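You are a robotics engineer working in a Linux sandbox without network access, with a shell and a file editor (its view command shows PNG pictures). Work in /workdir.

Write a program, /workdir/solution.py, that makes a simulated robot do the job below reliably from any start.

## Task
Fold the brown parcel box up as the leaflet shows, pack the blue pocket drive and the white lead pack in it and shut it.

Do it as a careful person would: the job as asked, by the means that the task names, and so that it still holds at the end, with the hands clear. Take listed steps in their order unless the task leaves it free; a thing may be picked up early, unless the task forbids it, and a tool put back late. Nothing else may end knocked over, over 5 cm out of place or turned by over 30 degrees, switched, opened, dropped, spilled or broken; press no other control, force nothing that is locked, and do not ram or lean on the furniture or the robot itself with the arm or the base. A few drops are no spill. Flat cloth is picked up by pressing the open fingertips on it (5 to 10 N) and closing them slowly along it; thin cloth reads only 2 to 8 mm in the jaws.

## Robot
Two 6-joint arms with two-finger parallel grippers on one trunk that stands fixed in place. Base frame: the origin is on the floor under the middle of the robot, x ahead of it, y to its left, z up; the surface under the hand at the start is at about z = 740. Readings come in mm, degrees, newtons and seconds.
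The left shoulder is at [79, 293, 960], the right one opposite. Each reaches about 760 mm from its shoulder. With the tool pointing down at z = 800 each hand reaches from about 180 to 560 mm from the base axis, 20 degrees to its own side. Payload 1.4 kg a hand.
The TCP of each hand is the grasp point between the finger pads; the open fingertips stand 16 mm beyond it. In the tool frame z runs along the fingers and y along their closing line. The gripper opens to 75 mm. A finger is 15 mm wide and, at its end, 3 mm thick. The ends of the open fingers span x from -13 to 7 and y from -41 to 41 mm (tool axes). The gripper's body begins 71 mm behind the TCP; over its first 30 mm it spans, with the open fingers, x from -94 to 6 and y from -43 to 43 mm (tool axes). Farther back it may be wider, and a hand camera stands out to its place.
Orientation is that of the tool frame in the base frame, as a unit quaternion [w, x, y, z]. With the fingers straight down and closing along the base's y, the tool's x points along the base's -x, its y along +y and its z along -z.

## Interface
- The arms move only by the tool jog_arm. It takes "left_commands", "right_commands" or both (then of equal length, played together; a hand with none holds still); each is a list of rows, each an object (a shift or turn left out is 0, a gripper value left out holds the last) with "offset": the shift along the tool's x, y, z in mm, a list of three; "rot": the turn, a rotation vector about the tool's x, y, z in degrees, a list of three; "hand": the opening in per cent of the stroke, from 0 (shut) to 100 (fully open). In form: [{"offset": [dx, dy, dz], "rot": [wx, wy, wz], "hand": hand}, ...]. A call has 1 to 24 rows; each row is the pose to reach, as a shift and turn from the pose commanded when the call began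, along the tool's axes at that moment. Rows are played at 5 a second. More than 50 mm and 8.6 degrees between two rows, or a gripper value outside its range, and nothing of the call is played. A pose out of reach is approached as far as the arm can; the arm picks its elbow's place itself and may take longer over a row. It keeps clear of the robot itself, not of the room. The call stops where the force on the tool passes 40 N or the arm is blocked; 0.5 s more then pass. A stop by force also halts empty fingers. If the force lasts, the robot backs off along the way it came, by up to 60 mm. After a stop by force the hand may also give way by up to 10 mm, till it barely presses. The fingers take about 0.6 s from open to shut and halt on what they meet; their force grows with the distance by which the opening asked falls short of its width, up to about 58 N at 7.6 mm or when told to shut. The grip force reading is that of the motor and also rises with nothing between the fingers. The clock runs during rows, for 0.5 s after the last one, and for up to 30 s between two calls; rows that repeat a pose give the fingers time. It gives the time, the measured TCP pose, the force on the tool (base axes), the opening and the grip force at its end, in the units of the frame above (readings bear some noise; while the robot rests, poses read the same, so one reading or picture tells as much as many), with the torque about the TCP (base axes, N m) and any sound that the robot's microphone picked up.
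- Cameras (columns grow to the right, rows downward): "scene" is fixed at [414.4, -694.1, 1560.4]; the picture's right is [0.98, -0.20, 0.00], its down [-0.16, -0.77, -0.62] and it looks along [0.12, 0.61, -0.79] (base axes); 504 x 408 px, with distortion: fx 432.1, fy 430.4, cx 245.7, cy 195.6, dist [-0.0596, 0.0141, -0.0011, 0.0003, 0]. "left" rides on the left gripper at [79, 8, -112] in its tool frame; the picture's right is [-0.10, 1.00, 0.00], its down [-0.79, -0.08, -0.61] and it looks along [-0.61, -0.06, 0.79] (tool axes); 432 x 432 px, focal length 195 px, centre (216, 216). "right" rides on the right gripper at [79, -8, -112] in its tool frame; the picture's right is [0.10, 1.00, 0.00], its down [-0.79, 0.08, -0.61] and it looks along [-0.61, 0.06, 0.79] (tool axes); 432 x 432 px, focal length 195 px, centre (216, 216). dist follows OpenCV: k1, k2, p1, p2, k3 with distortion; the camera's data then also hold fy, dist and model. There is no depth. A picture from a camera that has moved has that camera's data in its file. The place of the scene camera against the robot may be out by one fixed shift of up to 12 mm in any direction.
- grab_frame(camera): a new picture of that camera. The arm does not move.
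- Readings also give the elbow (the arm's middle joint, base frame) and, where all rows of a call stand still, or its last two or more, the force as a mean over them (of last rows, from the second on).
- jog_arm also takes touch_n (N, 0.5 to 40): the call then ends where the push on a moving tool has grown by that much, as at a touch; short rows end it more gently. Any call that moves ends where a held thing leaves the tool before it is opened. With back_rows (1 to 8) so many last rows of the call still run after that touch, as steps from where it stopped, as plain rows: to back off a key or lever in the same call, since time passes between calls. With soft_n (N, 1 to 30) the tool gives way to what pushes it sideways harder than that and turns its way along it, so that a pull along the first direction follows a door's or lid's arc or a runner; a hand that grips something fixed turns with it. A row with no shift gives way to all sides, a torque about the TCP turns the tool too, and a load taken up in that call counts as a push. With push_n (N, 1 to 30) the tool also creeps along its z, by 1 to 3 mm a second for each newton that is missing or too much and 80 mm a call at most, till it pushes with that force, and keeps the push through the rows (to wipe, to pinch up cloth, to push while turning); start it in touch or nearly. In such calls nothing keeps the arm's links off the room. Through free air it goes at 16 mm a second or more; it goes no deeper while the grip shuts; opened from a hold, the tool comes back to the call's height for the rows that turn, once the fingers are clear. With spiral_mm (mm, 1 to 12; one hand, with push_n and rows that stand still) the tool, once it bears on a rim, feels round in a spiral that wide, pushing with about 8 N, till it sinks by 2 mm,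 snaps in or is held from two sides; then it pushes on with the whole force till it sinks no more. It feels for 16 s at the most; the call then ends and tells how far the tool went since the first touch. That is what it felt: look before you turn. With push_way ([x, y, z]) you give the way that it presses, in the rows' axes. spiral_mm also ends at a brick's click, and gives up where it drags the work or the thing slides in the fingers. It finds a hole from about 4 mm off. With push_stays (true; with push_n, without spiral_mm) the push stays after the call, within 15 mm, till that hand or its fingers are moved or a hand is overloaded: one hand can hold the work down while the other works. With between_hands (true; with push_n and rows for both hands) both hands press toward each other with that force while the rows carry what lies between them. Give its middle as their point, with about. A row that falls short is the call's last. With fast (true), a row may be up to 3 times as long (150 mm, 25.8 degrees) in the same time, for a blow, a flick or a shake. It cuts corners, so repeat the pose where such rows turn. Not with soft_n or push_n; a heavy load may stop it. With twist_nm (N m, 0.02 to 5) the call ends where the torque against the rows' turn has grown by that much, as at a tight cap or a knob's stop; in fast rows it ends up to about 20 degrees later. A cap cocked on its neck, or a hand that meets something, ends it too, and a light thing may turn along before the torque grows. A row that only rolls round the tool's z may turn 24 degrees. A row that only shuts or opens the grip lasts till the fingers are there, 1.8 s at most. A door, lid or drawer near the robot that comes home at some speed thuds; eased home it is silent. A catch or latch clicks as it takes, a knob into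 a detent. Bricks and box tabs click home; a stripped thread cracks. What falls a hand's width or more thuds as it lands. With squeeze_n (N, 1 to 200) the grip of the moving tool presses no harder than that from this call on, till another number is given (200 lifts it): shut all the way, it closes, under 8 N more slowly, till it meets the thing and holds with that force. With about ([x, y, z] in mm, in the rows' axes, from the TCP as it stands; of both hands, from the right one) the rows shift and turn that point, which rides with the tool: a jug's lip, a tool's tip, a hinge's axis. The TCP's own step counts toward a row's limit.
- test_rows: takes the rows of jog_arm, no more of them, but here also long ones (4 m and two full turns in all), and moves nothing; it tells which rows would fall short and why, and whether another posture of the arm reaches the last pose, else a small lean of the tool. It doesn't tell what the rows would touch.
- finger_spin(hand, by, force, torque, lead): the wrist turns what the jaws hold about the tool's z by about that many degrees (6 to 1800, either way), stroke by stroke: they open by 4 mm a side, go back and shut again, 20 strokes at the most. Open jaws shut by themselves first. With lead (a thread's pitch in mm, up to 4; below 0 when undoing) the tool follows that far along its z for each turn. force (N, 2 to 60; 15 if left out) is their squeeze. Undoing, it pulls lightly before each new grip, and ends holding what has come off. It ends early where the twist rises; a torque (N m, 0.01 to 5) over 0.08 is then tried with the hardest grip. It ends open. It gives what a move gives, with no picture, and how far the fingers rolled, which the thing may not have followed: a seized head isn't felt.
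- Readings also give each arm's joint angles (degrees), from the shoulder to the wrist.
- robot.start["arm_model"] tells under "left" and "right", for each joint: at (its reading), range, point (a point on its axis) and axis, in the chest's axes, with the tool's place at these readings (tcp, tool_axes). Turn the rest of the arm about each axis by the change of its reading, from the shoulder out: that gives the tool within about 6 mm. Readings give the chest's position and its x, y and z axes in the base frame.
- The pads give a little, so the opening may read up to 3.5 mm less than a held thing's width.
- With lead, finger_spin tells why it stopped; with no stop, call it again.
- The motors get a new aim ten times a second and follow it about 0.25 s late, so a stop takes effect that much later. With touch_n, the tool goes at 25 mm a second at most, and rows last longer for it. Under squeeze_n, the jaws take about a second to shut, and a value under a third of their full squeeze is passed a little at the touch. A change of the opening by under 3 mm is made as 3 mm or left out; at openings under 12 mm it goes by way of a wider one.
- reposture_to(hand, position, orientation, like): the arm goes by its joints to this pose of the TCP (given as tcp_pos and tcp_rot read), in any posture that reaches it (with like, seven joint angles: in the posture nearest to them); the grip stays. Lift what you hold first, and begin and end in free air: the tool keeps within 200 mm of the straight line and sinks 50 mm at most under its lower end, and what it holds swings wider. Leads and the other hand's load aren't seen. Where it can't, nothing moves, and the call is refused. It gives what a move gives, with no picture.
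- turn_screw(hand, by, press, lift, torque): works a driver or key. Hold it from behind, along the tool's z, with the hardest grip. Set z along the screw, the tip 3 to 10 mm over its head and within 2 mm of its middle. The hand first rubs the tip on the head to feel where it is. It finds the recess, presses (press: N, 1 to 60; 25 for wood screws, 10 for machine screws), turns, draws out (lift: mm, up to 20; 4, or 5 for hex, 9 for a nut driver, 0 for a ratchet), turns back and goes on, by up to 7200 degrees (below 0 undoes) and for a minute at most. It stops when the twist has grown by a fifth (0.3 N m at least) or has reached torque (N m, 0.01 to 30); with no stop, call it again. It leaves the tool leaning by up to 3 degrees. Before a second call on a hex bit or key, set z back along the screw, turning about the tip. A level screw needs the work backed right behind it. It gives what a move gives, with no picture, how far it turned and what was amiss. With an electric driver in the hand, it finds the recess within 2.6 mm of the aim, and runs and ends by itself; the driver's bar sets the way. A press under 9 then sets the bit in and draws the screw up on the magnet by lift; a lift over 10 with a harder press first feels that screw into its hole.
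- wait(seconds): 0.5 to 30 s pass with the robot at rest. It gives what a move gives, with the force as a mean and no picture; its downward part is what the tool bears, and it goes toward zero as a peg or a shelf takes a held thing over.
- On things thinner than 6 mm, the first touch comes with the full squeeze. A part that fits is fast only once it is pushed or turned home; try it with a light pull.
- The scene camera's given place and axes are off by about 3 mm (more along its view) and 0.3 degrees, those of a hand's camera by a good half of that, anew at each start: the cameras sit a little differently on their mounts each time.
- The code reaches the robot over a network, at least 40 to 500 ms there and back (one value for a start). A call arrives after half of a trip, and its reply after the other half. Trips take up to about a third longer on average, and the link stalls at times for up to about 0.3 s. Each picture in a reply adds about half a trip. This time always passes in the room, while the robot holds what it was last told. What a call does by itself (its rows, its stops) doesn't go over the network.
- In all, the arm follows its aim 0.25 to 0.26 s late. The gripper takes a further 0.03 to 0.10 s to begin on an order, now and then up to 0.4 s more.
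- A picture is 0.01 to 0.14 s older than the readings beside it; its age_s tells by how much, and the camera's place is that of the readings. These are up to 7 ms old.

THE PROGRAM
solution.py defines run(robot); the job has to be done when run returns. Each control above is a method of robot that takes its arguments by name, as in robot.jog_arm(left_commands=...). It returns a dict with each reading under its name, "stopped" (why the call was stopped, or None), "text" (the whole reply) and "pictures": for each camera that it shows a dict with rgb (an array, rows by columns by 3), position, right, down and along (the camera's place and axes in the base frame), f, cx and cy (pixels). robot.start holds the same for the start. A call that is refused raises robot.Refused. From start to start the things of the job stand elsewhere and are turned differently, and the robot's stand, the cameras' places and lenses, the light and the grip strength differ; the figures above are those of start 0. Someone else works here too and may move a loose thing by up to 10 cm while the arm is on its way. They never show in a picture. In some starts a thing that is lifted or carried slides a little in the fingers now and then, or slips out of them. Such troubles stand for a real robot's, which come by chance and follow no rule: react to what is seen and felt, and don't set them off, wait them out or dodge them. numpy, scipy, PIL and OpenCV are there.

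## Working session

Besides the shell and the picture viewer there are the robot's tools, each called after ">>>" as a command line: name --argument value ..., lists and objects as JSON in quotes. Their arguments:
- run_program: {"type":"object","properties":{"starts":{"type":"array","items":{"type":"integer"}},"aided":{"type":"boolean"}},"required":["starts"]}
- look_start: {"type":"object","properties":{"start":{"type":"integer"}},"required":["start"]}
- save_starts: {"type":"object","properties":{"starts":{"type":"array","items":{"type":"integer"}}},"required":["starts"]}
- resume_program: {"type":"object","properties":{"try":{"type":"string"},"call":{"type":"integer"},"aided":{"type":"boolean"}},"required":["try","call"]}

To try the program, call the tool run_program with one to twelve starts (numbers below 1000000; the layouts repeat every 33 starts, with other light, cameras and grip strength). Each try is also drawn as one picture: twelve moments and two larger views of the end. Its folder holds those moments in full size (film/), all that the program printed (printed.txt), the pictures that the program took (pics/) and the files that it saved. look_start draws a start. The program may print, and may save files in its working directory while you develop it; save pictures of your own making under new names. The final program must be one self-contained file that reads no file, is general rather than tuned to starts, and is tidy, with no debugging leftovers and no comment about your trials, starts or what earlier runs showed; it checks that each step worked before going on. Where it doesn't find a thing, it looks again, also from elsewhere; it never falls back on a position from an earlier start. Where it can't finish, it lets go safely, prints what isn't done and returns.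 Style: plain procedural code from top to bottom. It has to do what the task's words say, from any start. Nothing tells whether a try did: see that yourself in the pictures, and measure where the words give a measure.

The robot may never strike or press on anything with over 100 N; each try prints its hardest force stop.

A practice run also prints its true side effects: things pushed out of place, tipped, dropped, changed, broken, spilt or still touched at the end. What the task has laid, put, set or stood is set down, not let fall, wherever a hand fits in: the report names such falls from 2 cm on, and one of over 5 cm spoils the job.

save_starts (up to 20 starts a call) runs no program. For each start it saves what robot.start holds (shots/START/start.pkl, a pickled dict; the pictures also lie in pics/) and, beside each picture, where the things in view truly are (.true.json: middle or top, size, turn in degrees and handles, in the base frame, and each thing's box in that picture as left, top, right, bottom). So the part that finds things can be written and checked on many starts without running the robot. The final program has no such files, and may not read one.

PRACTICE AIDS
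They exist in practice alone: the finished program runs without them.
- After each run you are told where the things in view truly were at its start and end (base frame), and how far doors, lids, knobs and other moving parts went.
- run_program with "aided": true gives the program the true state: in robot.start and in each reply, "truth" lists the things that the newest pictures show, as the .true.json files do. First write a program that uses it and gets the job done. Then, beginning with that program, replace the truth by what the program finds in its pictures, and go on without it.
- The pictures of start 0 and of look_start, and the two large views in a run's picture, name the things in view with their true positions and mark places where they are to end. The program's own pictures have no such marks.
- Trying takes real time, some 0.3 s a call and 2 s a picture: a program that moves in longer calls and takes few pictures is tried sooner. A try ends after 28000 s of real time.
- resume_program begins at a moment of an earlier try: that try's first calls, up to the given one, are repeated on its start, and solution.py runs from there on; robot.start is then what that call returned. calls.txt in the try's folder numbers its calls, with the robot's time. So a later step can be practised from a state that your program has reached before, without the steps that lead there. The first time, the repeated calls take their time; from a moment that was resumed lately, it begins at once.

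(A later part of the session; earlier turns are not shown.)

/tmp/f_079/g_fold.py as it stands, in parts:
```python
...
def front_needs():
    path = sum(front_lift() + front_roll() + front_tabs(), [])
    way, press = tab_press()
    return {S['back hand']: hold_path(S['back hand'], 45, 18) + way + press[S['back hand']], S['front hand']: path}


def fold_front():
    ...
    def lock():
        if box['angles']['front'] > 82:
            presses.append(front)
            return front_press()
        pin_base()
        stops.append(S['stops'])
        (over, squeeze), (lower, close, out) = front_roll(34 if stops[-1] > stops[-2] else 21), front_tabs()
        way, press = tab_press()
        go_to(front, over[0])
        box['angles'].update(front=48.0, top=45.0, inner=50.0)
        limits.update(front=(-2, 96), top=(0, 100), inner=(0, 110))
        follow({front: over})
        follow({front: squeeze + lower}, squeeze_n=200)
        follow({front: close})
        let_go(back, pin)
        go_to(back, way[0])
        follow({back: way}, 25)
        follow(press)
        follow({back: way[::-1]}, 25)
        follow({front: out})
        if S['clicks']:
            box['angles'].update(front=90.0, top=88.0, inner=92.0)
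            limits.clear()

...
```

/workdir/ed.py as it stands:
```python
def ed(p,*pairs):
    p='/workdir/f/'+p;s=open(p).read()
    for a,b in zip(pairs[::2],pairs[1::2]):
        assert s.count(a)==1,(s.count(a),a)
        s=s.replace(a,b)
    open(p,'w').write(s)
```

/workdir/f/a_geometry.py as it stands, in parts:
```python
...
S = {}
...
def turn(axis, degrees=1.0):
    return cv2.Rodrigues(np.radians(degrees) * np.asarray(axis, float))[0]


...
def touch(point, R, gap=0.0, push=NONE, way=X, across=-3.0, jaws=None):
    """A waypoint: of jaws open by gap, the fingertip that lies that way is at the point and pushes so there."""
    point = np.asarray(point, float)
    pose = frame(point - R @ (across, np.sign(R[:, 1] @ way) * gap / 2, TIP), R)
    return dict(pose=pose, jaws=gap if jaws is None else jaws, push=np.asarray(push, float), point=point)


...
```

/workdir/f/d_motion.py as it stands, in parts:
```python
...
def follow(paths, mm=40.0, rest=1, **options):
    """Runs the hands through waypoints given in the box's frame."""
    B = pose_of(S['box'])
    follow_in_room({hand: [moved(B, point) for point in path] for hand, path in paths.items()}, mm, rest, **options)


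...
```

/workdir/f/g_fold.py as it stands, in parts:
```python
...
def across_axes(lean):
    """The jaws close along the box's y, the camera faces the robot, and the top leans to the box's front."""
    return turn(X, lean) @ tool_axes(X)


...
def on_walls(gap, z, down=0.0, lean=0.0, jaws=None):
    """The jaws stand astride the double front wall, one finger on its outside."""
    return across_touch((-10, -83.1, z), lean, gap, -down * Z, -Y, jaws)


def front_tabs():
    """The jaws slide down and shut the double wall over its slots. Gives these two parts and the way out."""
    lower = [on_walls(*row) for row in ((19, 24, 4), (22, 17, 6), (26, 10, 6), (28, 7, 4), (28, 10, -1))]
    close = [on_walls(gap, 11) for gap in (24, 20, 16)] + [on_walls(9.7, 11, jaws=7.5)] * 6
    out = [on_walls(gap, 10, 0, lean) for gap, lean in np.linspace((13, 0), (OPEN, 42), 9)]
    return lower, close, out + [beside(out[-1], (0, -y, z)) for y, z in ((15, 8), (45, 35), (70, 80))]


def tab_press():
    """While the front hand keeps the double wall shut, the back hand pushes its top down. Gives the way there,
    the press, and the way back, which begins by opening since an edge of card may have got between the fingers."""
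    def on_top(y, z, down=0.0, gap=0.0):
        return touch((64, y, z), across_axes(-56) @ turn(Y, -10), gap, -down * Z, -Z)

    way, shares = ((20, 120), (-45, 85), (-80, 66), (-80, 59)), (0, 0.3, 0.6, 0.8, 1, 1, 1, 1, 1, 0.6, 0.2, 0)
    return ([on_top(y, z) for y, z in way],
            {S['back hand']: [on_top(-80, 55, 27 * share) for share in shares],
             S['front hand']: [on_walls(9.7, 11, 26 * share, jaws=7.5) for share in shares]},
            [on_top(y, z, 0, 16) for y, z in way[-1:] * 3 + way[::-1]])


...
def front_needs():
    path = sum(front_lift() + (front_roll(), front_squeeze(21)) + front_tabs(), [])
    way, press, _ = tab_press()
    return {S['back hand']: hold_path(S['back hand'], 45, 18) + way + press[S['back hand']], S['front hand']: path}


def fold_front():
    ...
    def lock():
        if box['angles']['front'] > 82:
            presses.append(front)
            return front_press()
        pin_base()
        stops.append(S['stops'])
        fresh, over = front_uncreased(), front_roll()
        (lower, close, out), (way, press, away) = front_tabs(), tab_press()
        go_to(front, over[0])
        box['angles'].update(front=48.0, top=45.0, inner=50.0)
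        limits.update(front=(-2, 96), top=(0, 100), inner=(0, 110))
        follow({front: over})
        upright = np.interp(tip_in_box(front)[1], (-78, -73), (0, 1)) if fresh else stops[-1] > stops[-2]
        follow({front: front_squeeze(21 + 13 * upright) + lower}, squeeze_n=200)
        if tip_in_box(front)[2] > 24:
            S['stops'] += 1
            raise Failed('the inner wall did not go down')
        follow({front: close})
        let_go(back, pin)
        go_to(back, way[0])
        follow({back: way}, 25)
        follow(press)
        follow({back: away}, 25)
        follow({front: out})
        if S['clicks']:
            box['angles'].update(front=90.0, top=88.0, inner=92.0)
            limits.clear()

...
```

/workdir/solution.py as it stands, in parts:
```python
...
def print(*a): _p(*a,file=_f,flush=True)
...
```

```bash
cd /workdir && python3 - <<'E'
from ed import ed
ed('g_fold.py',
'''    """While the front hand keeps the double wall shut, the back hand pushes its top down. Gives the way there,
    the press, and the way back, which begins by opening since an edge of card may have got between the fingers."""
    def on_top(y, z, down=0.0, gap=0.0):
        return touch((64, y, z), across_axes(-56) @ turn(Y, -10), gap, -down * Z, -Z)

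    way, shares = ((20, 120), (-45, 85), (-80, 66), (-80, 59)), (0, 0.3, 0.6, 0.8, 1, 1, 1, 1, 1, 0.6, 0.2, 0)
    return ([on_top(y, z) for y, z in way],
            {S['back hand']: [on_top(-80, 55, 27 * share) for share in shares],
             S['front hand']: [on_walls(9.7, 11, 26 * share, jaws=7.5) for share in shares]},
            [on_top(y, z, 0, 16) for y, z in way[-1:] * 3 + way[::-1]])
''','''    """While the front hand keeps the double wall shut, the back hand pushes its top down with the flat of a finger,
    whose tip stays clear of the inner crease. Gives the back hand's way there, and the press."""
    def on_top(y, z, down=0.0):
        return touch((64, y, z), across_axes(-56) @ turn(Y, -10), push=-down * Z)

    shares = (0, 0.3, 0.6, 0.8, 1, 1, 1, 1, 1, 0.6, 0.2, 0)
    return ([on_top(y, z) for y, z in ((20, 120), (-45, 85), (-82.5, 66), (-82.5, 59))],
            {S['back hand']: [on_top(-82.5, 54.7, 27 * share) for share in shares],
             S['front hand']: [on_walls(9.7, 11, 26 * share, jaws=7.5) for share in shares]})
''',
"way, press, _ = tab_press()","way, press = tab_press()",
"(way, press, away) = front_tabs()","(way, press) = front_tabs()",
"follow({back: away}, 25)","follow({back: way[::-1]}, 25)")
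E
(python3 mock.py 33 34 35 36 37 38 39 40 41 42 43 44 45 46 47 48 49 > /tmp/m1.txt 2>&1 &) ; python3 mock.py 50 51 52 53 54 55 56 57 58 59 60 61 62 63 64 65 > /tmp/m2.txt 2>&1; sleep 20; cat /tmp/m1.txt /tmp/m2.txt | cut -c1-420
```

```text
50 |1 home[388 -84 180] |2 drag_[386 -112 204] carry[380 -132 186] |3 |4 carry[388 -84 180] |5 |6 |7 move_[425 -88 0] move_[353 -88 0] |8  t 1054 pics 92 cpu 11
51 |1 move_[320 210 60] home[388 -84 180] |2 drag_[370 -112 179] carry[348 -96 174] |3 carry[388 -84 180] |4 |5 |6 |7 move_[425 -88 0] move_[353 -88 0] |8  t 1061 pics 93 cpu 14
52 |1 home[388 -84 180] |2 drag_[370 -64 153] |3 carry[388 -84 180] |4 |5 |6 |7 move_[425 -88 0] move_[353 -88 0] |8 carry[388 -84 174]  t 1063 pics 92 cpu 8
53 |1 move_[260 375 15] move_[380 405 105] home[388 108 174] |2 drag_[322 80 190] carry[380 108 174] |3 |4 |5 carry[388 108 168] |6 carry[380 0 186] |7 move_[417 0 6] move_[346 -8 6] |8  t 1165 pics 95 cpu 17
54 |1 move_[410 210 45] pull_[472 105 75] move_[275 180 30] home[388 -84 180] |2 |3 carry[388 -84 180] |4 |5 |6 |7 move_[425 -88 0] move_[353 -88 0] |8  t 1125 pics 94 cpu 11
55 |1 home[436 -48 180] |2 drag_[402 -172 210] carry[420 -240 222] carry[396 12 216] |3 carry[436 -48 180] |4 |5 carry[492 -84 162] carry[476 -72 162] |6 carry[436 -48 180] |7 pull_[538 141 160] move_[473 -52 0] move_[401 -52 0] |8  t 1242 pics 98 cpu 22
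56 |1 home[404 -96 180] |2 drag_[370 -112 172] carry[388 -108 168] carry[372 -120 162] |3 carry[404 -96 180] |4 |5 carry[396 -96 174] |6 |7 move_[432 -104 -6] pull_[475 175 170] move_[361 -96 -6] |8  t 1095 pics 96 cpu 19
57 |1 move_[320 195 180] home[388 -84 180] |2 drag_[402 -88 146] |3 carry[388 -84 180] |4 |5 |6 |7 move_[425 -88 180] move_[353 -88 0] |8  t 1052 pics 92 cpu 10
58 |1 move_[470 285 165] move_[575 225 15] home[444 -24 180] |2 drag_[410 -112 180] carry[452 -132 144] carry[452 -156 138] carry[420 48 222] |3 carry[444 -24 180] |4 |5 carry[468 -24 168] carry[484 -60 162] |6 carry[452 -48 180] |7 move_[489 -52 0] move_[417 -52 0] |8  t 1296 pics 99 cpu 30
59 |1 move_[515 150 60] home[388 -84 180] |2 carry[348 -120 174] |3 carry[388 -84 180] |4 |5 |6 |7 move_[425 -88 0] pull_[506 88 5] move_[353 -88 0] |8 carry[388 -84 174]  t 1101 pics 95 cpu 14
60 |1 home[404 -96 180] |2 drag_[386 -136 173] carry[356 -108 168] |3 carry[404 -96 180] |4 |5 carry[396 -96 174] |6 |7 move_[432 -104 -6] pull_[510 144 25] move_[361 -96 -6] |8  t 1076 pics 95 cpu 15
61 |1 home[396 -84 180] |2 drag_[378 -88 203] carry[380 -132 192] |3 carry[396 -84 180] |4 |5 |6 |7 move_[433 -88 0] move_[361 -88 0] |8  t 1069 pics 92 cpu 13
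62 |1 home[388 -132 180] |2 drag_[410 -160 208] carry[388 -156 186] |3 |4 carry[372 -144 180] |5 |6 |7 move_[409 -148 0] move_[337 -148 0] |8 carry[388 -108 174]  t 1053 pics 93 cpu 15
63 |1 move_[260 315 0] move_[485 330 90] home[380 72 174] |2 drag_[322 32 172] carry[364 60 162] carry[324 24 156] |3 carry[380 72 174] |4 |5 carry[380 72 168] |6 carry[380 -12 186] |7 move_[417 -12 6] move_[346 -20 6] |8  t 1246 pics 97 cpu 25
64 |1 home[388 -132 180] |2 drag_[402 -148 213] carry[388 -156 186] |3 |4 carry[372 -132 180] |5 |6 |7 move_[409 -136 180] move_[337 -136 0] |8 carry[380 -96 174]  t 1053 pics 93 cpu 14
65 |1 home[388 -84 180] |2 drag_[378 -88 152] |3 carry[388 -84 180] |4 |5 |6 |7 move_[425 -88 0] move_[353 -88 0] |8 carry[388 -84 174]  t 1061 pics 92 cpu 9
rss 140
```

```bash
cd /workdir && sleep 30; cat /tmp/m1.txt | cut -c1-420; pgrep -f mock.py; awk 'length>120{print FILENAME": "FNR}' f/[a-hz]_*.py
```

```text
33 |1 home[396 -84 180] |2 drag_[386 -112 167] |3 carry[396 -84 180] |4 |5 |6 |7 move_[433 -88 0] pull_[562 145 115] move_[361 -88 0] |8 carry[396 -84 174]  t 1068 pics 94 cpu 8
34 |1 move_[485 285 90] home[444 -12 180] |2 drag_[434 -184 170] carry[460 -168 138] carry[452 -168 138] carry[412 36 222] |3 carry[452 -12 180] |4 |5 carry[500 -72 162] carry[484 -72 162] !m4 !m4 |6 carry[452 -24 186] |7 move_[489 -24 6] pull_[603 99 40] move_[418 -32 6] |8 carry[444 -12 180]  t 1323 pics 101 cpu 31
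35 |1 home[388 -84 180] |2 carry[356 -84 180] carry[372 -108 168] carry[356 -96 162] |3 carry[388 -84 180] |4 |5 carry[380 -84 174] |6 |7 move_[416 -92 -6] move_[345 -84 -6] |8  t 1116 pics 94 cpu 22
36 |1 home[428 -132 6] |2 drag_[418 -172 19] carry[396 -168 6] |3 |4 |5 carry[364 -168 6] carry[380 -132 12] carry[412 -132 6] carry[412 -132 12] |6 carry[452 24 -12] !m0 |7 carry[380 -96 -18] move_[416 -104 -18] move_[348 -81 -18] |8 carry[428 -132 6] {'l:move_item:129<w:55<act:195': -3} t 1254 pics 98 cpu 25
37 |1 home[388 -84 180] |2 carry[380 -84 180] carry[364 -96 174] |3 carry[388 -84 180] |4 |5 |6 |7 move_[425 -88 0] move_[353 -88 0] |8  t 1045 pics 92 cpu 16
38 |1 move_[500 195 150] home[396 -84 180] |2 drag_[394 -124 154] |3 carry[396 -84 180] |4 |5 |6 |7 move_[433 -88 0] move_[361 -88 0] |8 carry[396 -84 174]  t 1075 pics 93 cpu 11
39 |1 move_[380 210 120] home[396 -84 180] |2 drag_[378 -112 171] carry[380 -96 156] |3 carry[396 -84 180] |4 |5 |6 |7 move_[433 -88 0] move_[361 -88 0] |8 carry[396 -84 174]  t 1103 pics 94 cpu 15
40 |1 home[396 -84 180] |2 drag_[386 -76 188] carry[388 -108 174] carry[372 -120 174] |3 carry[396 -84 180] |4 |5 |6 |7 move_[433 -88 0] move_[361 -88 0] |8 carry[396 -84 174]  t 1126 pics 94 cpu 17
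41 |1 home[388 -96 0] |2 drag_[378 -112 356] carry[356 -108 354] |3 carry[388 -96 360] |4 |5 carry[380 -108 366] |6 carry[364 -48 348] |7 carry[388 -96 360] move_[425 -92 0] carry[388 -96 366] move_[353 -96 6] |8  t 1149 pics 96 cpu 19
42 |1 home[388 -84 180] |2 |3 carry[388 -84 180] |4 |5 |6 |7 move_[425 -88 0] pull_[408 242 65] move_[353 -88 0] |8 carry[388 -84 174]  t 1064 pics 93 cpu 8
43 |1 home[380 -96 180] |2 |3 carry[380 -96 180] |4 |5 |6 |7 move_[417 -100 0] move_[345 -100 0] |8 carry[380 -96 174]  t 1058 pics 91 cpu 8
44 |1 home[388 -120 180] |2 drag_[402 -136 169] |3 carry[388 -120 180] |4 |5 |6 |7 move_[425 -124 0] pull_[535 187 140] move_[353 -124 0] |8 carry[388 -96 174]  t 1073 pics 94 cpu 9
45 |1 move_[440 195 60] home[396 -84 180] |2 drag_[370 -100 180] carry[388 -108 180] carry[364 -96 174] carry[380 -120 162] |3 carry[396 -84 180] |4 |5 |6 |7 move_[433 -88 0] move_[361 -88 0] |8 carry[396 -84 174]  t 1113 pics 96 cpu 24
46 |1 home[388 -84 180] |2 drag_[402 -100 150] |3 carry[388 -84 180] |4 |5 |6 |7 move_[425 -88 0] move_[353 -88 0] |8  t 1026 pics 91 cpu 8
47 |1 home[388 -84 180] |2 drag_[394 -88 190] carry[364 -96 180] |3 |4 |5 |6 |7 carry[356 -60 180] move_[393 -64 0] move_[321 -64 0] |8  t 1094 pics 92 cpu 13
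48 |1 home[388 -84 180] |2 drag_[410 -100 128] |3 carry[388 -84 180] |4 |5 carry[380 -84 174] |6 |7 move_[416 -92 -6] move_[345 -84 -6] |8  t 1049 pics 92 cpu 10
49 |1 pull_[455 231 170] move_[455 345 165] home[468 24 180] |2 drag_[458 -220 171] carry[468 -276 222] carry[452 -276 222] carry[452 108 222] !m4 |3 carry[484 48 186] carry[460 24 174] carry[484 24 174] carry[452 24 186] |4 carry[468 24 180] |5 carry[516 -24 168] carry[500 -24 168] !m4 carry[508 -72 162] carry[516 -48 162] !m2 !m2 |6 carry[452 -12 186] |7 move_[489 -12 6] pull_[569 191 170] pull_[455 215 170] move_[
rss 171
```

```bash
cd /workdir && python3 mk.py final && cp solution.py /tmp/final_085.py && cp -r f /tmp/f_085 && python3 -c "
import solution;print(solution.run)" && wc -l solution.py && grep -n "open(\|pickle\|truth" solution.py; python3 -m pyflakes solution.py 2>/dev/null | head
```

```text
<function run at 0x7fbd5971a980>
1977 solution.py
```

>>> run_program --starts '[132,133,134,135,136,137,138,139,140,141,142,143]'

```text
start 132: the program ran to its end; ended at 1189 s after 521 calls; force stops 0; side effects: none; picture: runs/085_start132/film.png
truly, at the start (base frame, mm): brown parcel box middle [527.0, -114.0, 741.0], turned 167.0 degrees; blue pocket drive middle [673.0, 95.0, 748.0], turned -155.0 degrees; brown parcel box inside top [527.0, -115.0, 743.0], turned 167.0 degrees; white lead pack middle [490.0, 202.0, 750.0], turned -130.0 degrees; brown parcel box lid flap middle [460.0, -410.0, 741.0], turned to 0.0 degrees (shut 90.0, open 0.0); brown parcel box right lid wing middle [385.0, -297.0, 741.0], turned to 0.0 degrees (shut 90.0, open 0.0); brown parcel box lid middle [482.0, -316.0, 741.0], turned to 0.0 degrees (shut 90.0, open 0.0); brown parcel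 box left lid wing middle [577.0, -340.0, 741.0], turned to 0.0 degrees (shut 90.0, open 0.0); brown parcel box right back ear middle [398.0, -193.0, 741.0], turned to 0.0 degrees (shut 90.0, open 0.0); brown parcel box back wall middle [504.0, -217.0, 741.0], turned to -0.0 degrees (shut 90.0, open 0.0); brown parcel box left back ear middle [610.0, -240.0, 741.0], turned to 0.0 degrees (shut 90.0, open 0.0)
truly, at the end (base frame, mm): brown parcel box back wall middle [394.0, -170.0, 766.0], turned to 87.5 degrees (shut 90.0, open 0.0); brown parcel box lid middle [394.0, -95.0, 789.0], turned to 93.2 degrees (shut 90.0, open 0.0); brown parcel box right side middle [310.0, -88.0, 766.0], turned to 89.3 degrees (shut 90.0, open 0.0); brown parcel box left side middle [478.0, -88.0, 766.0], turned to 89.3 degrees (shut 90.0, open 0.0); brown parcel box wall top middle [394.0, -9.0, 791.0], turned to 87.5 degrees (shut 90.0, open 0.0); brown parcel box front wall middle [394.0, -6.0, 766.0], turned to 89.4 degrees (shut 90.0, open 0.0); brown parcel box lid flap middle [394.0, -18.0, 768.0], turned to 86.4 degrees (shut 90.0, open 0.0)
truly, parts that move: brown parcel box lid flap turns from 90 (shut) to 0 (open) degrees: 0 at the start, 0 to 109.1 on the way, 86.4 at the end; brown parcel box right lid wing turns from 90 (shut) to 0 (open) degrees: 0 at the start, 0 to 138.3 on the way, 89.2 at the end; brown parcel box lid turns from 90 (shut) to 0 (open) degrees: 0 at the start, -0.2 to 93.2 on the way, 93.2 at the end; brown parcel box left lid wing turns from 90 (shut) to 0 (open) degrees: 0 at the start, 0 to 135.5 on the way, 89.5 at the end; brown parcel box right back ear turns from 90 (shut) to 0 (open) degrees: 0 at the start, -1.2 to 172 on the way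, 89.5 at the end; brown parcel box back wall turns from 90 (shut) to 0 (open) degrees: -0 at the start, -0.4 to 90.6 on the way, 87.5 at the end; brown parcel box left back ear turns from 90 (shut) to 0 (open) degrees: 0 at the start, -1.7 to 172 on the way, 89.5 at the end; brown parcel box right front ear turns from 90 (shut) to 0 (open) degrees: -0 at the start, -1.2 to 172 on the way, 89.6 at the end
The box is folded, packed and shut.

start 133: the program ran to its end; ended at 1287 s after 610 calls; force stops 2, the hardest at 40 N; side effects: none; picture: runs/085_start133/film.png
truly, at the start (base frame, mm): brown parcel box middle [473.0, -213.0, 741.0], turned 170.0 degrees; blue pocket drive middle [705.0, 28.0, 748.0], turned -50.0 degrees; brown parcel box inside top [473.0, -214.0, 743.0], turned 170.0 degrees; white lead pack middle [517.0, 82.0, 750.0], turned 52.0 degrees; brown parcel box right lid wing middle [340.0, -403.0, 741.0], turned to 0.0 degrees (shut 90.0, open 0.0); brown parcel box lid flap middle [421.0, -512.0, 741.0], turned to 0.0 degrees (shut 90.0, open 0.0); brown parcel box lid middle [438.0, -417.0, 741.0], turned to 0.0 degrees (shut 90.0, open 0.0); brown parcel box right back ear middle [348.0, -298.0, 741.0], turned to 0.0 degrees (shut 90.0, open 0.0); brown parcel box back wall middle [455.0, -317.0, 741.0], turned to -0.0 degrees (shut 90.0, open 0.0); brown parcel box left lid wing middle [534.0, -437.0, 741.0], turned to 0.0 degrees (shut 90.0, open 0.0); brown parcel box right side middle [366.0, -194.0, 741.0], turned to 0.0 degrees (shut 90.0, open 0.0); brown parcel box left back ear middle [562.0, -335.0, 741.0], turned to 0.0 degrees (shut 90.0, open 0.0)
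truly, at the end (base frame, mm): brown parcel box wall top middle [437.0, 60.0, 791.0], turned to 88.9 degrees (shut 90.0, open 0.0); brown parcel box front wall middle [437.0, 64.0, 766.0], turned to 89.4 degrees (shut 90.0, open 0.0); brown parcel box inner wall middle [437.0, 56.0, 766.0], turned to 90.3 degrees (shut 90.0, open 0.0); brown parcel box lid flap middle [437.0, 52.0, 770.0], turned to 86.8 degrees (shut 90.0, open 0.0); brown parcel box back wall middle [437.0, -101.0, 766.0], turned to 87.5 degrees (shut 90.0, open 0.0); brown parcel box right side middle [353.0, -18.0, 766.0], turned to 89.7 degrees (shut 90.0, open 0.0); brown parcel box right lid wing middle [358.0, -22.0, 771.0], turned to 90.6 degrees (shut 90.0, open 0.0)
truly, parts that move: brown parcel box right lid wing turns from 90 (shut) to 0 (open) degrees: 0 at the start, 0 to 136.7 on the way, 90.6 at the end; brown parcel box lid flap turns from 90 (shut) to 0 (open) degrees: 0 at the start, 0 to 133.8 on the way, 86.8 at the end; brown parcel box lid turns from 90 (shut) to 0 (open) degrees: 0 at the start, -0.4 to 92.8 on the way, 92.8 at the end; brown parcel box right back ear turns from 90 (shut) to 0 (open) degrees: 0 at the start, -1 to 165.1 on the way, 90 at the end; brown parcel box back wall turns from 90 (shut) to 0 (open) degrees: -0 at the start, -0.5 to 90.5 on the way, 87.5 at the end; brown parcel box left lid wing turns from 90 (shut) to 0 (open) degrees: 0 at the start, 0 to 122.5 on the way, 90.3 at the end; brown parcel box right side turns from 90 (shut) to 0 (open) degrees: 0 at the start, 0 to 134.8 on the way, 89.7 at the end; brown parcel box left back ear turns from 90 (shut) to 0 (open) degrees: 0 at the start, -1.2 to 172 on the way, 89.9 at the end
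Folding the side-: stopped in row 14 (right hand): the force on the tool passed its limit at 40 N (the readings are from after the stop); the commanded pose is now the measured one.
Folding the side+: stopped in row 16 (right hand): the force on the tool passed its limit at 40 N (the readings are from after the stop); the commanded pose is now the measured one.
The box is folded, packed and shut.

start 134: the program ran to its end; ended at 1593 s after 879 calls; force stops 1, the hardest at 40 N; side effects: none; picture: runs/085_start134/film.png
truly, at the start (base frame, mm): brown parcel box middle [328.0, -24.0, 741.0], turned -169.0 degrees; blue pocket drive middle [448.0, 198.0, 748.0], turned -48.0 degrees; brown parcel box inside top [329.0, -25.0, 743.0], turned -169.0 degrees; white lead pack middle [318.0, 271.0, 750.0], turned 179.0 degrees; brown parcel box back wall middle [349.0, -128.0, 741.0], turned to -0.0 degrees (shut 90.0, open 0.0); brown parcel box inner wall middle [297.0, 135.0, 741.0], turned to 0.0 degrees (shut 90.0, open 0.0); brown parcel box right side middle [222.0, -45.0, 741.0], turned to 0.0 degrees (shut 90.0, open 0.0); brown parcel box wall top middle [302.0, 108.0, 741.0], turned to -0.0 degrees (shut 90.0, open 0.0); brown parcel box right back ear middle [242.0, -148.0, 741.0], turned to 0.0 degrees (shut 90.0, open 0.0); brown parcel box left side middle [435.0, -3.0, 741.0], turned to 0.0 degrees (shut 90.0, open 0.0); brown parcel box front wall middle [308.0, 81.0, 741.0], turned to -0.0 degrees (shut 90.0, open 0.0); brown parcel box left front ear middle [414.0, 103.0, 741.0], turned to -0.0 degrees (shut 90.0, open 0.0); brown parcel box left back ear middle [455.0, -106.0, 741.0], turned to 0.0 degrees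 (shut 90.0, open 0.0); brown parcel box right front ear middle [201.0, 61.0, 741.0], turned to -0.0 degrees (shut 90.0, open 0.0); brown parcel box lid middle [368.0, -227.0, 741.0], turned to 0.0 degrees (shut 90.0, open 0.0); brown parcel box right lid wing middle [273.0, -249.0, 741.0], turned to 0.0 degrees (shut 90.0, open 0.0)
truly, at the end (base frame, mm): brown parcel box middle [364.0, -85.0, 741.0], turned 173.0 degrees; brown parcel box inside top [364.0, -87.0, 743.0], turned 173.0 degrees; white lead pack middle [318.0, 271.0, 750.0], turned 179.0 degrees; brown parcel box lid flap middle [333.0, -342.0, 862.0], turned to 53.7 degrees (shut 90.0, open 0.0); brown parcel box right lid wing middle [263.0, -258.0, 822.0], turned to 89.8 degrees (shut 90.0, open 0.0); brown parcel box lid middle [341.0, -274.0, 804.0], turned to -0.1 degrees (shut 90.0, open 0.0); brown parcel box left lid wing middle [421.0, -277.0, 822.0], turned to 90.6 degrees (shut 90.0, open 0.0); brown parcel box back wall middle [352.0, -187.0, 754.0], turned to 29.9 degrees (shut 90.0, open 0.0); brown parcel box right back ear middle [299.0, -155.0, 766.0], turned to 91.6 degrees (shut 90.0, open 0.0); brown parcel box left back ear middle [411.0, -169.0, 766.0], turned to 91.9 degrees (shut 90.0, open 0.0); brown parcel box right side middle [281.0, -75.0, 766.0], turned to 89.8 degrees (shut 90.0, open 0.0); brown parcel box wall top middle [374.0, -7.0, 791.0], turned to 87.8 degrees (shut 90.0, open 0.0); brown parcel box left side middle [448.0, -95.0, 766.0], turned to 89.1 degrees (shut 90.0, open 0.0); ring binder middle [728.0, 410.0, 899.0], turned -90.0 degrees; brown parcel box front wall middle [374.0, -4.0, 766.0], turned to 89.4 degrees (shut 90.0, open 0.0); ring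 binder middle [731.0, 325.0, 899.0], turned -90.0 degrees
truly, parts that move: brown parcel box back wall turns from 90 (shut) to 0 (open) degrees: -0 at the start, -0.5 to 74.3 on the way, 29.9 at the end; brown parcel box inner wall turns from 90 (shut) to 0 (open) degrees: 0 at the start, 0 to 106.9 on the way, 91.4 at the end; brown parcel box right side turns from 90 (shut) to 0 (open) degrees: 0 at the start, 0 to 135 on the way, 89.8 at the end; brown parcel box wall top turns from 90 (shut) to 0 (open) degrees: -0 at the start, -0.1 to 92.7 on the way, 87.8 at the end; brown parcel box right back ear turns from 90 (shut) to 0 (open) degrees: 0 at the start, -1.3 to 169 on the way, 91.6 at the end; brown parcel box left side turns from 90 (shut) to 0 (open) degrees: 0 at the start, 0 to 133.4 on the way, 89.1 at the end; brown parcel box front wall turns from 90 (shut) to 0 (open) degrees: -0 at the start, -0 to 93.3 on the way, 89.4 at the end; brown parcel box left front ear turns from 90 (shut) to 0 (open) degrees: -0 at the start, -1.2 to 172 on the way, 89.6 at the end
Calibrating the arms: the blank was moved.
Folding the side-: stopped in row 4 (right hand): the force on the tool passed its limit at 40 N (the readings are from after the stop); the commanded pose is now the measured one.
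Packing the lead pack: the lead pack lay elsewhere.
Packing the lead pack: the lead pack lay elsewhere.
Packing the lead pack: the lead pack lay elsewhere.
Packing the lead pack: the lead pack lay elsewhere.
Packing the lead pack: the lead pack lay elsewhere.
Stopped: Packing the lead pack did not work. Not done: pack items, shut lid

start 135: the program ran to its end; ended at 1234 s after 573 calls; force stops 2, the hardest at 44 N; side effects: none; picture: runs/085_start135/film.png
truly, at the start (base frame, mm): brown parcel box middle [530.0, -216.0, 741.0], turned 19.0 degrees; blue pocket drive middle [510.0, 257.0, 748.0], turned -13.0 degrees; brown parcel box inside top [530.0, -214.0, 743.0], turned 19.0 degrees; white lead pack middle [362.0, 261.0, 750.0], turned 112.0 degrees; brown parcel box left back ear middle [393.0, -151.0, 741.0], turned to 0.0 degrees (shut 90.0, open 0.0); brown parcel box left lid wing middle [369.0, -48.0, 741.0], turned to 0.0 degrees (shut 90.0, open 0.0); brown parcel box left side middle [427.0, -251.0, 741.0], turned to 0.0 degrees (shut 90.0, open 0.0); brown parcel box back wall middle [496.0, -115.0, 741.0], turned to -0.0 degrees (shut 90.0, open 0.0); brown parcel box lid middle [464.0, -20.0, 741.0], turned to 0.0 degrees (shut 90.0, open 0.0); brown parcel box left front ear middle [462.0, -353.0, 741.0], turned to -0.0 degrees (shut 90.0, open 0.0); brown parcel box lid flap middle [433.0, 72.0, 741.0], turned to 0.0 degrees (shut 90.0, open 0.0); brown parcel box front wall middle [564.0, -317.0, 741.0], turned to -0.0 degrees (shut 90.0, open 0.0); brown parcel box right back ear middle [599.0, -81.0, 741.0], turned to 0.0 degrees (shut 90.0, open 0.0); brown parcel box right lid wing middle [556.0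, 15.0, 741.0], turned to 0.0 degrees (shut 90.0, open 0.0); brown parcel box wall top middle [573.0, -343.0, 741.0], turned to -0.0 degrees (shut 90.0, open 0.0); brown parcel box right side middle [633.0, -181.0, 741.0], turned to 0.0 degrees (shut 90.0, open 0.0)
truly, at the end (base frame, mm): brown parcel box wall top middle [418.0, -199.0, 791.0], turned to 87.7 degrees (shut 90.0, open 0.0); brown parcel box front wall middle [418.0, -202.0, 766.0], turned to 89.4 degrees (shut 90.0, open 0.0); brown parcel box inner wall middle [418.0, -195.0, 767.0], turned to 91.5 degrees (shut 90.0, open 0.0); brown parcel box lid flap middle [417.0, -190.0, 768.0], turned to 86.6 degrees (shut 90.0, open 0.0); brown parcel box left side middle [327.0, -129.0, 766.0], turned to 90.5 degrees (shut 90.0, open 0.0); brown parcel box left lid wing middle [331.0, -125.0, 770.0], turned to 90.8 degrees (shut 90.0, open 0.0); brown parcel box lid middle [409.0, -114.0, 789.0], turned to 93.2 degrees (shut 90.0, open 0.0); brown parcel box right side middle [494.0, -112.0, 766.0], turned to 89.5 degrees (shut 90.0, open 0.0)
truly, parts that move: brown parcel box left back ear turns from 90 (shut) to 0 (open) degrees: 0 at the start, -1.3 to 172 on the way, 91.8 at the end; brown parcel box left lid wing turns from 90 (shut) to 0 (open) degrees: 0 at the start, 0 to 138.7 on the way, 90.8 at the end; brown parcel box left side turns from 90 (shut) to 0 (open) degrees: 0 at the start, 0 to 134.4 on the way, 90.5 at the end; brown parcel box back wall turns from 90 (shut) to 0 (open) degrees: -0 at the start, -0.8 to 90.6 on the way, 87.7 at the end; brown parcel box lid turns from 90 (shut) to 0 (open) degrees: 0 at the start, -0.5 to 93.2 on the way, 93.2 at the end; brown parcel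 box left front ear turns from 90 (shut) to 0 (open) degrees: -0 at the start, -1.2 to 172 on the way, 89.6 at the end; brown parcel box lid flap turns from 90 (shut) to 0 (open) degrees: 0 at the start, 0 to 138.6 on the way, 86.6 at the end; brown parcel box front wall turns from 90 (shut) to 0 (open) degrees: -0 at the start, -0 to 94.8 on the way, 89.4 at the end
Locking the front wall: stopped in row 15 (right hand): the force on the tool passed its limit at 44 N (the readings are from after the stop); the commanded pose is now the measured one.
Locking the front wall: stopped in row 11 (left hand): the arm was blocked; the commanded pose is now the measured one.
The box is folded, packed and shut.

start 136: the program ran to its end; ended at 1092 s after 483 calls; force stops 0; side effects: none; picture: runs/085_start136/film.png
truly, at the start (base frame, mm): brown parcel box middle [347.0, -66.0, 741.0], turned -164.0 degrees; blue pocket drive middle [453.0, 267.0, 748.0], turned -146.0 degrees; brown parcel box inside top [348.0, -68.0, 743.0], turned -164.0 degrees; white lead pack middle [325.0, 302.0, 750.0], turned -8.0 degrees; brown parcel box right side middle [243.0, -95.0, 741.0], turned to 0.0 degrees (shut 90.0, open 0.0); brown parcel box right front ear middle [214.0, 8.0, 741.0], turned to -0.0 degrees (shut 90.0, open 0.0); brown parcel box front wall middle [318.0, 36.0, 741.0], turned to -0.0 degrees (shut 90.0, open 0.0); brown parcel box wall top middle [311.0, 63.0, 741.0], turned to -0.0 degrees (shut 90.0, open 0.0); brown parcel box right back ear middle [271.0, -197.0, 741.0], turned to 0.0 degrees (shut 90.0, open 0.0); brown parcel box inner wall middle [303.0, 90.0, 741.0], turned to 0.0 degrees (shut 90.0, open 0.0);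 brown parcel box back wall middle [376.0, -168.0, 741.0], turned to -0.0 degrees (shut 90.0, open 0.0); brown parcel box left side middle [452.0, -37.0, 741.0], turned to 0.0 degrees (shut 90.0, open 0.0); brown parcel box left front ear middle [423.0, 67.0, 741.0], turned to -0.0 degrees (shut 90.0, open 0.0); brown parcel box left back ear middle [480.0, -138.0, 741.0], turned to 0.0 degrees (shut 90.0, open 0.0); brown parcel box right lid wing middle [309.0, -295.0, 741.0], turned to 0.0 degrees (shut 90.0, open 0.0); brown parcel box lid middle [403.0, -266.0, 741.0], turned to 0.0 degrees (shut 90.0, open 0.0)
truly, at the end (base frame, mm): brown parcel box back wall middle [388.0, -169.0, 766.0], turned to 87.6 degrees (shut 90.0, open 0.0); brown parcel box lid middle [391.0, -93.0, 790.0], turned to 92.8 degrees (shut 90.0, open 0.0); brown parcel box right lid wing middle [311.0, -88.0, 771.0], turned to 90.6 degrees (shut 90.0, open 0.0); brown parcel box right side middle [307.0, -83.0, 766.0], turned to 89.5 degrees (shut 90.0, open 0.0); ring binder middle [728.0, 410.0, 899.0], turned -90.0 degrees; brown parcel box wall top middle [394.0, -8.0, 791.0], turned to 89.0 degrees (shut 90.0, open 0.0); ring binder middle [731.0, 325.0, 899.0], turned -90.0 degrees; brown parcel box left side middle [475.0, -89.0, 766.0], turned to 89.4 degrees (shut 90.0, open 0.0); brown parcel box front wall middle [394.0, -5.0, 766.0], turned to 89.4 degrees (shut 90.0, open 0.0); brown parcel box inner wall middle [393.0, -12.0, 766.0], turned to 90.1 degrees (shut 90.0, open 0.0); brown parcel box lid flap middle [393.0, -16.0, 769.0], turned to 86.9 degrees (shut 90.0, open 0.0)
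truly, parts that move: brown parcel box right side turns from 90 (shut) to 0 (open) degrees: 0 at the start, 0 to 135.6 on the way, 89.5 at the end; brown parcel box right front ear turns from 90 (shut) to 0 (open) degrees: -0 at the start, -1.2 to 171 on the way, 89.6 at the end; brown parcel box front wall turns from 90 (shut) to 0 (open) degrees: -0 at the start, -0 to 93.7 on the way, 89.4 at the end; brown parcel box wall top turns from 90 (shut) to 0 (open) degrees: -0 at the start, -0.1 to 92.9 on the way, 89 at the end; brown parcel box right back ear turns from 90 (shut) to 0 (open) degrees: 0 at the start, -1.3 to 171.7 on the way, 90.9 at the end; brown parcel box inner wall turns from 90 (shut) to 0 (open) degrees: 0 at the start, -0.1 to 107.7 on the way, 90.1 at the end; brown parcel box back wall turns from 90 (shut) to 0 (open) degrees: -0 at the start, -0.5 to 90.6 on the way, 87.6 at the end; brown parcel box left side turns from 90 (shut) to 0 (open) degrees: 0 at the start, 0 to 127.7 on the way, 89.4 at the end
The box is folded, packed and shut.

start 137: the program ran to its end; ended at 1062 s after 510 calls; force stops 1, the hardest at 40 N; side effects: none; picture: runs/085_start137/film.png
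truly, at the start (base frame, mm): brown parcel box middle [442.0, -165.0, 741.0], turned 154.0 degrees; blue pocket drive middle [371.0, 80.0, 748.0], turned -137.0 degrees; brown parcel box inside top [441.0, -167.0, 743.0], turned 154.0 degrees; white lead pack middle [378.0, 275.0, 750.0], turned 163.0 degrees; brown parcel box right side middle [344.0, -118.0, 741.0], turned to 0.0 degrees (shut 90.0, open 0.0); brown parcel box right back ear middle [298.0, -213.0, 741.0], turned to 0.0 degrees (shut 90.0, open 0.0); brown parcel box back wall middle [396.0, -261.0, 741.0], turned to -0.0 degrees (shut 90.0, open 0.0); brown parcel box right front ear middle [392.0, -21.0, 741.0], turned to -0.0 degrees (shut 90.0, open 0.0); brown parcel box right lid wing middle [262.0, -311.0, 741.0], turned to 0.0 degrees (shut 90.0, open 0.0); brown parcel box lid middle [351.0, -352.0, 741.0], turned to -0.0 degrees (shut 90.0, open 0.0); brown parcel box front wall middle [489.0, -70.0, 741.0], turned to -0.0 degrees (shut 90.0, open 0.0); brown parcel box left side middle [540.0, -213.0, 741.0], turned to -0.0 degrees (shut 90.0, open 0.0); brown parcel box left back ear middle [493.0, -308.0, 741.0], turned to 0.0 degrees (shut 90.0, open 0.0); brown parcel box wall top middle [501.0, -45.0, 741.0], turned to -0.0 degrees (shut 90.0, open 0.0); brown parcel box inner wall middle [513.0, -20.0, 741.0], turned to 0.0 degrees (shut 90.0, open 0.0); brown parcel box left lid wing middle [438.0, -398.0, 741.0], turned to 0.0 degrees (shut 90.0, open 0.0)
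truly, at the end (base frame, mm): brown parcel box back wall middle [392.0, -158.0, 766.0], turned to 87.5 degrees (shut 90.0, open 0.0); brown parcel box lid middle [394.0, -83.0, 791.0], turned to 92.1 degrees (shut 90.0, open 0.0); brown parcel box right lid wing middle [314.0, -78.0, 772.0], turned to 90.6 degrees (shut 90.0, open 0.0); brown parcel box right side middle [309.0, -74.0, 766.0], turned to 89.2 degrees (shut 90.0, open 0.0); brown parcel box wall top middle [395.0, 3.0, 791.0], turned to 87.6 degrees (shut 90.0, open 0.0); brown parcel box front wall middle [395.0, 6.0, 766.0], turned to 89.4 degrees (shut 90.0, open 0.0); brown parcel box inner wall middle [395.0, -1.0, 767.0], turned to 91.6 degrees (shut 90.0, open 0.0); brown parcel box lid flap middle [395.0, -5.0, 771.0], turned to 87.5 degrees (shut 90.0, open 0.0); brown parcel box left side middle [478.0, -78.0, 766.0], turned to 89.2 degrees (shut 90.0, open 0.0)
truly, parts that move: brown parcel box right side turns from 90 (shut) to 0 (open) degrees: 0 at the start, 0 to 135.2 on the way, 89.2 at the end; brown parcel box right back ear turns from 90 (shut) to 0 (open) degrees: 0 at the start, -1.4 to 172 on the way, 90.2 at the end; brown parcel box back wall turns from 90 (shut) to 0 (open) degrees: -0 at the start, -0.6 to 90.5 on the way, 87.5 at the end; brown parcel box right front ear turns from 90 (shut) to 0 (open) degrees: -0 at the start, -1.3 to 169.4 on the way, 89.6 at the end; brown parcel box right lid wing turns from 90 (shut) to 0 (open) degrees: 0 at the start, 0 to 131.8 on the way, 90.6 at the end; brown parcel box lid turns from 90 (shut) to 0 (open) degrees: -0 at the start, -0.3 to 92.1 on the way, 92.1 at the end; brown parcel box front wall turns from 90 (shut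) to 0 (open) degrees: -0 at the start, -0 to 93.3 on the way, 89.4 at the end; brown parcel box left side turns from 90 (shut) to 0 (open) degrees: -0 at the start, -0 to 130.6 on the way, 89.2 at the end
Folding the side+: stopped in row 16 (right hand): the force on the tool passed its limit at 40 N (the readings are from after the stop); the commanded pose is now the measured one.
The box is folded, packed and shut.

start 138: the program ran to its end; ended at 1170 s after 543 calls; force stops 0; side effects: none; picture: runs/085_start138/film.png
truly, at the start (base frame, mm): brown parcel box middle [520.0, -165.0, 741.0], turned 171.0 degrees; blue pocket drive middle [534.0, 243.0, 748.0], turned 31.0 degrees; brown parcel box inside top [520.0, -167.0, 743.0], turned 171.0 degrees; white lead pack middle [427.0, 55.0, 750.0], turned -154.0 degrees; brown parcel box right lid wing middle [391.0, -358.0, 741.0], turned to 0.0 degrees (shut 90.0, open 0.0); brown parcel box lid flap middle [474.0, -465.0, 741.0], turned to 0.0 degrees (shut 90.0, open 0.0); brown parcel box lid middle [489.0, -370.0, 741.0], turned to 0.0 degrees (shut 90.0, open 0.0); brown parcel box right back ear middle [397.0, -253.0, 741.0], turned to 0.0 degrees (shut 90.0, open 0.0); brown parcel box back wall middle [504.0, -270.0, 741.0], turned to -0.0 degrees (shut 90.0, open 0.0); brown parcel box left lid wing middle [586.0, -388.0, 741.0], turned to 0.0 degrees (shut 90.0, open 0.0); brown parcel box right side middle [413.0, -149.0, 741.0], turned to 0.0 degrees (shut 90.0, open 0.0)
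truly, at the end (base frame, mm): brown parcel box back wall middle [394.0, -175.0, 766.0], turned to 89.1 degrees (shut 90.0, open 0.0); brown parcel box lid middle [401.0, -99.0, 789.0], turned to 92.1 degrees (shut 90.0, open 0.0); brown parcel box right lid wing middle [324.0, -89.0, 770.0], turned to 95.2 degrees (shut 90.0, open 0.0); brown parcel box right side middle [318.0, -86.0, 766.0], turned to 89.3 degrees (shut 90.0, open 0.0); brown parcel box left side middle [486.0, -102.0, 766.0], turned to 89.3 degrees (shut 90.0, open 0.0); brown parcel box wall top middle [409.0, -15.0, 791.0], turned to 87.5 degrees (shut 90.0, open 0.0); brown parcel box front wall middle [409.0, -12.0, 766.0], turned to 89.4 degrees (shut 90.0, open 0.0)
truly, parts that move: brown parcel box right lid wing turns from 90 (shut) to 0 (open) degrees: 0 at the start, 0 to 139.4 on the way, 95.2 at the end; brown parcel box lid flap turns from 90 (shut) to 0 (open) degrees: 0 at the start, 0 to 134.6 on the way, 88 at the end; brown parcel box lid turns from 90 (shut) to 0 (open) degrees: 0 at the start, -0.3 to 92.1 on the way, 92.1 at the end; brown parcel box right back ear turns from 90 (shut) to 0 (open) degrees: 0 at the start, -2.3 to 172 on the way, 89.5 at the end; brown parcel box back wall turns from 90 (shut) to 0 (open) degrees: -0 at the start, -0.4 to 90.6 on the way, 89.1 at the end; brown parcel box left lid wing turns from 90 (shut) to 0 (open) degrees: 0 at the start, 0 to 137.6 on the way, 90.5 at the end; brown parcel box right side turns from 90 (shut) to 0 (open) degrees: 0 at the start, 0 to 135.8 on the way, 89.3 at the end; brown parcel box left back ear turns from 90 (shut) to 0 (open) degrees: 0 at the start, -1.4 to 172 on the way, 89.5 at the end
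The box is folded, packed and shut.

start 139: the program ran to its end; ended at 1117 s after 542 calls; force stops 0; side effects: none; picture: runs/085_start139/film.png
truly, at the start (base frame, mm): brown parcel box middle [483.0, -44.0, 741.0], turned -172.0 degrees; blue pocket drive middle [561.0, 262.0, 748.0], turned -153.0 degrees; brown parcel box inside top [484.0, -45.0, 743.0], turned -172.0 degrees; white lead pack middle [374.0, 235.0, 750.0], turned -160.0 degrees; brown parcel box right lid wing middle [414.0, -265.0, 741.0], turned to 0.0 degrees (shut 90.0, open 0.0); brown parcel box lid flap middle [525.0, -344.0, 741.0], turned to 0.0 degrees (shut 90.0, open 0.0); brown parcel box right back ear middle [390.0, -163.0, 741.0], turned to 0.0 degrees (shut 90.0, open 0.0); brown parcel box lid middle [512.0, -249.0, 741.0], turned to 0.0 degrees (shut 90.0, open 0.0); brown parcel box back wall middle [498.0, -149.0, 741.0], turned to -0.0 degrees (shut 90.0, open 0.0); brown parcel box left lid wing middle [609.0, -239.0, 741.0], turned to 0.0 degrees (shut 90.0, open 0.0); brown parcel box right side middle [376.0, -58.0, 741.0], turned to 0.0 degrees (shut 90.0, open 0.0)
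truly, at the end (base frame, mm): brown parcel box back wall middle [391.0, -171.0, 766.0], turned to 87.4 degrees (shut 90.0, open 0.0); brown parcel box lid middle [399.0, -96.0, 791.0], turned to 92.3 degrees (shut 90.0, open 0.0); brown parcel box right lid wing middle [320.0, -84.0, 772.0], turned to 90.1 degrees (shut 90.0, open 0.0); brown parcel box right side middle [316.0, -80.0, 766.0], turned to 90.1 degrees (shut 90.0, open 0.0); brown parcel box wall top middle [408.0, -10.0, 791.0], turned to 87.8 degrees (shut 90.0, open 0.0); brown parcel box left side middle [483.0, -97.0, 766.0], turned to 89.4 degrees (shut 90.0, open 0.0); brown parcel box front wall middle [408.0, -7.0, 766.0], turned to 89.4 degrees (shut 90.0, open 0.0); brown parcel box lid flap middle [407.0, -19.0, 771.0], turned to 87.3 degrees (shut 90.0, open 0.0)
truly, parts that move: brown parcel box right lid wing turns from 90 (shut) to 0 (open) degrees: 0 at the start, 0 to 143.2 on the way, 90.1 at the end; brown parcel box lid flap turns from 90 (shut) to 0 (open) degrees: 0 at the start, 0 to 137.3 on the way, 87.3 at the end; brown parcel box right back ear turns from 90 (shut) to 0 (open) degrees: 0 at the start, -1.2 to 172 on the way, 89.9 at the end; brown parcel box lid turns from 90 (shut) to 0 (open) degrees: 0 at the start, -0.4 to 92.3 on the way, 92.3 at the end; brown parcel box back wall turns from 90 (shut) to 0 (open) degrees: -0 at the start, -0.5 to 90.5 on the way, 87.4 at the end; brown parcel box left lid wing turns from 90 (shut) to 0 (open) degrees: 0 at the start, 0 to 133.5 on the way, 90.9 at the end; brown parcel box right side turns from 90 (shut) to 0 (open) degrees: 0 at the start, 0 to 126.2 on the way, 90.1 at the end; brown parcel box inner wall turns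 from 90 (shut) to 0 (open) degrees: 0 at the start, -0.1 to 111.5 on the way, 91.4 at the end
The box is folded, packed and shut.

start 140: the program ran to its end; ended at 1379 s after 660 calls; force stops 1, the hardest at 40 N; side effects: none; picture: runs/085_start140/film.png
truly, at the start (base frame, mm): brown parcel box middle [466.0, -115.0, 741.0], turned -4.0 degrees; blue pocket drive middle [597.0, 238.0, 748.0], turned -138.0 degrees; brown parcel box inside top [467.0, -113.0, 743.0], turned -4.0 degrees; white lead pack middle [364.0, 299.0, 750.0], turned -27.0 degrees; brown parcel box left front ear middle [351.0, -215.0, 741.0], turned to -0.0 degrees (shut 90.0, open 0.0); brown parcel box inner wall middle [456.0, -276.0, 741.0], turned to 0.0 degrees (shut 90.0, open 0.0); brown parcel box wall top middle [457.0, -249.0, 741.0], turned to -0.0 degrees (shut 90.0, open 0.0); brown parcel box front wall middle [459.0, -221.0, 741.0], turned to -0.0 degrees (shut 90.0, open 0.0); brown parcel box left side middle [358.0, -107.0, 741.0], turned to 0.0 degrees (shut 90.0, open 0.0); brown parcel box right front ear middle [567.0, -229.0, 741.0], turned to -0.0 degrees (shut 90.0, open 0.0)
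truly, at the end (base frame, mm): brown parcel box inner wall middle [400.0, -224.0, 786.0], turned to 52.4 degrees (shut 90.0, open 0.0); brown parcel box wall top middle [401.0, -231.0, 760.0], turned to 39.6 degrees (shut 90.0, open 0.0); brown parcel box left front ear middle [341.0, -190.0, 767.0], turned to 78.6 degrees (shut 90.0, open 0.0); brown parcel box front wall middle [398.0, -206.0, 749.0], turned to 18.6 degrees (shut 90.0, open 0.0); brown parcel box lid flap middle [395.0, -176.0, 777.0], turned to 78.6 degrees (shut 90.0, open 0.0); brown parcel box right front ear middle [452.0, -180.0, 767.0], turned to 78.6 degrees (shut 90.0, open 0.0); brown parcel box left lid wing middle [309.0, -107.0, 775.0], turned to 90.5 degrees (shut 90.0, open 0.0); brown parcel box left side middle [304.0, -110.0, 766.0], turned to 88.7 degrees (shut 90.0, open 0.0); brown parcel box lid middle [388.0, -95.0, 793.0], turned to 89.4 degrees (shut 90.0, open 0.0); brown parcel box right side middle [472.0, -93.0, 766.0], turned to 88.7 degrees (shut 90.0, open 0.0); brown parcel box back wall middle [380.0, -20.0, 766.0], turned to 88.5 degrees (shut 90.0, open 0.0)
truly, parts that move: brown parcel box left front ear turns from 90 (shut) to 0 (open) degrees: -0 at the start, -1.3 to 172 on the way, 78.6 at the end; brown parcel box inner wall turns from 90 (shut) to 0 (open) degrees: 0 at the start, -0.1 to 111.8 on the way, 52.4 at the end; brown parcel box wall top turns from 90 (shut) to 0 (open) degrees: -0 at the start, -0.1 to 93.4 on the way, 39.6 at the end; brown parcel box front wall turns from 90 (shut) to 0 (open) degrees: -0 at the start, -0 to 93.7 on the way, 18.6 at the end; brown parcel box left side turns from 90 (shut) to 0 (open) degrees: 0 at the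 start, 0 to 129.6 on the way, 88.7 at the end; brown parcel box right front ear turns from 90 (shut) to 0 (open) degrees: -0 at the start, -1.6 to 172 on the way, 78.6 at the end; brown parcel box lid flap turns from 90 (shut) to 0 (open) degrees: 0 at the start, 0 to 133.9 on the way, 78.6 at the end; brown parcel box left lid wing turns from 90 (shut) to 0 (open) degrees: 0 at the start, 0 to 132.1 on the way, 90.5 at the end
Folding the side+: stopped in row 16 (right hand): the force on the tool passed its limit at 40 N (the readings are from after the stop); the commanded pose is now the measured one.
Stopped: Shutting the lid did not work. Not done: shut lid

start 141: the program ran to its end; ended at 1199 s after 542 calls; force stops 0; side effects: none; picture: runs/085_start141/film.png
truly, at the start (base frame, mm): brown parcel box middle [359.0, -65.0, 741.0], turned 160.0 degrees; blue pocket drive middle [517.0, 286.0, 748.0], turned 154.0 degrees; brown parcel box inside top [359.0, -66.0, 743.0], turned 160.0 degrees; white lead pack middle [339.0, 220.0, 750.0], turned 83.0 degrees; brown parcel box lid flap middle [256.0, -350.0, 741.0], turned to 0.0 degrees (shut 90.0, open 0.0); brown parcel box left lid wing middle [380.0, -296.0, 741.0], turned to 0.0 degrees (shut 90.0, open 0.0); brown parcel box lid middle [289.0, -260.0, 741.0], turned to 0.0 degrees (shut 90.0, open 0.0); brown parcel box left back ear middle [425.0, -201.0, 741.0], turned to 0.0 degrees (shut 90.0, open 0.0); brown parcel box right lid wing middle [195.0, -229.0, 741.0], turned to 0.0 degrees (shut 90.0, open 0.0); brown parcel box back wall middle [323.0, -165.0, 741.0], turned to -0.0 degrees (shut 90.0, open 0.0); brown parcel box right back ear middle [221.0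, -127.0, 741.0], turned to 0.0 degrees (shut 90.0, open 0.0); brown parcel box left side middle [461.0, -102.0, 741.0], turned to 0.0 degrees (shut 90.0, open 0.0); ring binder middle [728.0, 460.0, 899.0], turned -90.0 degrees
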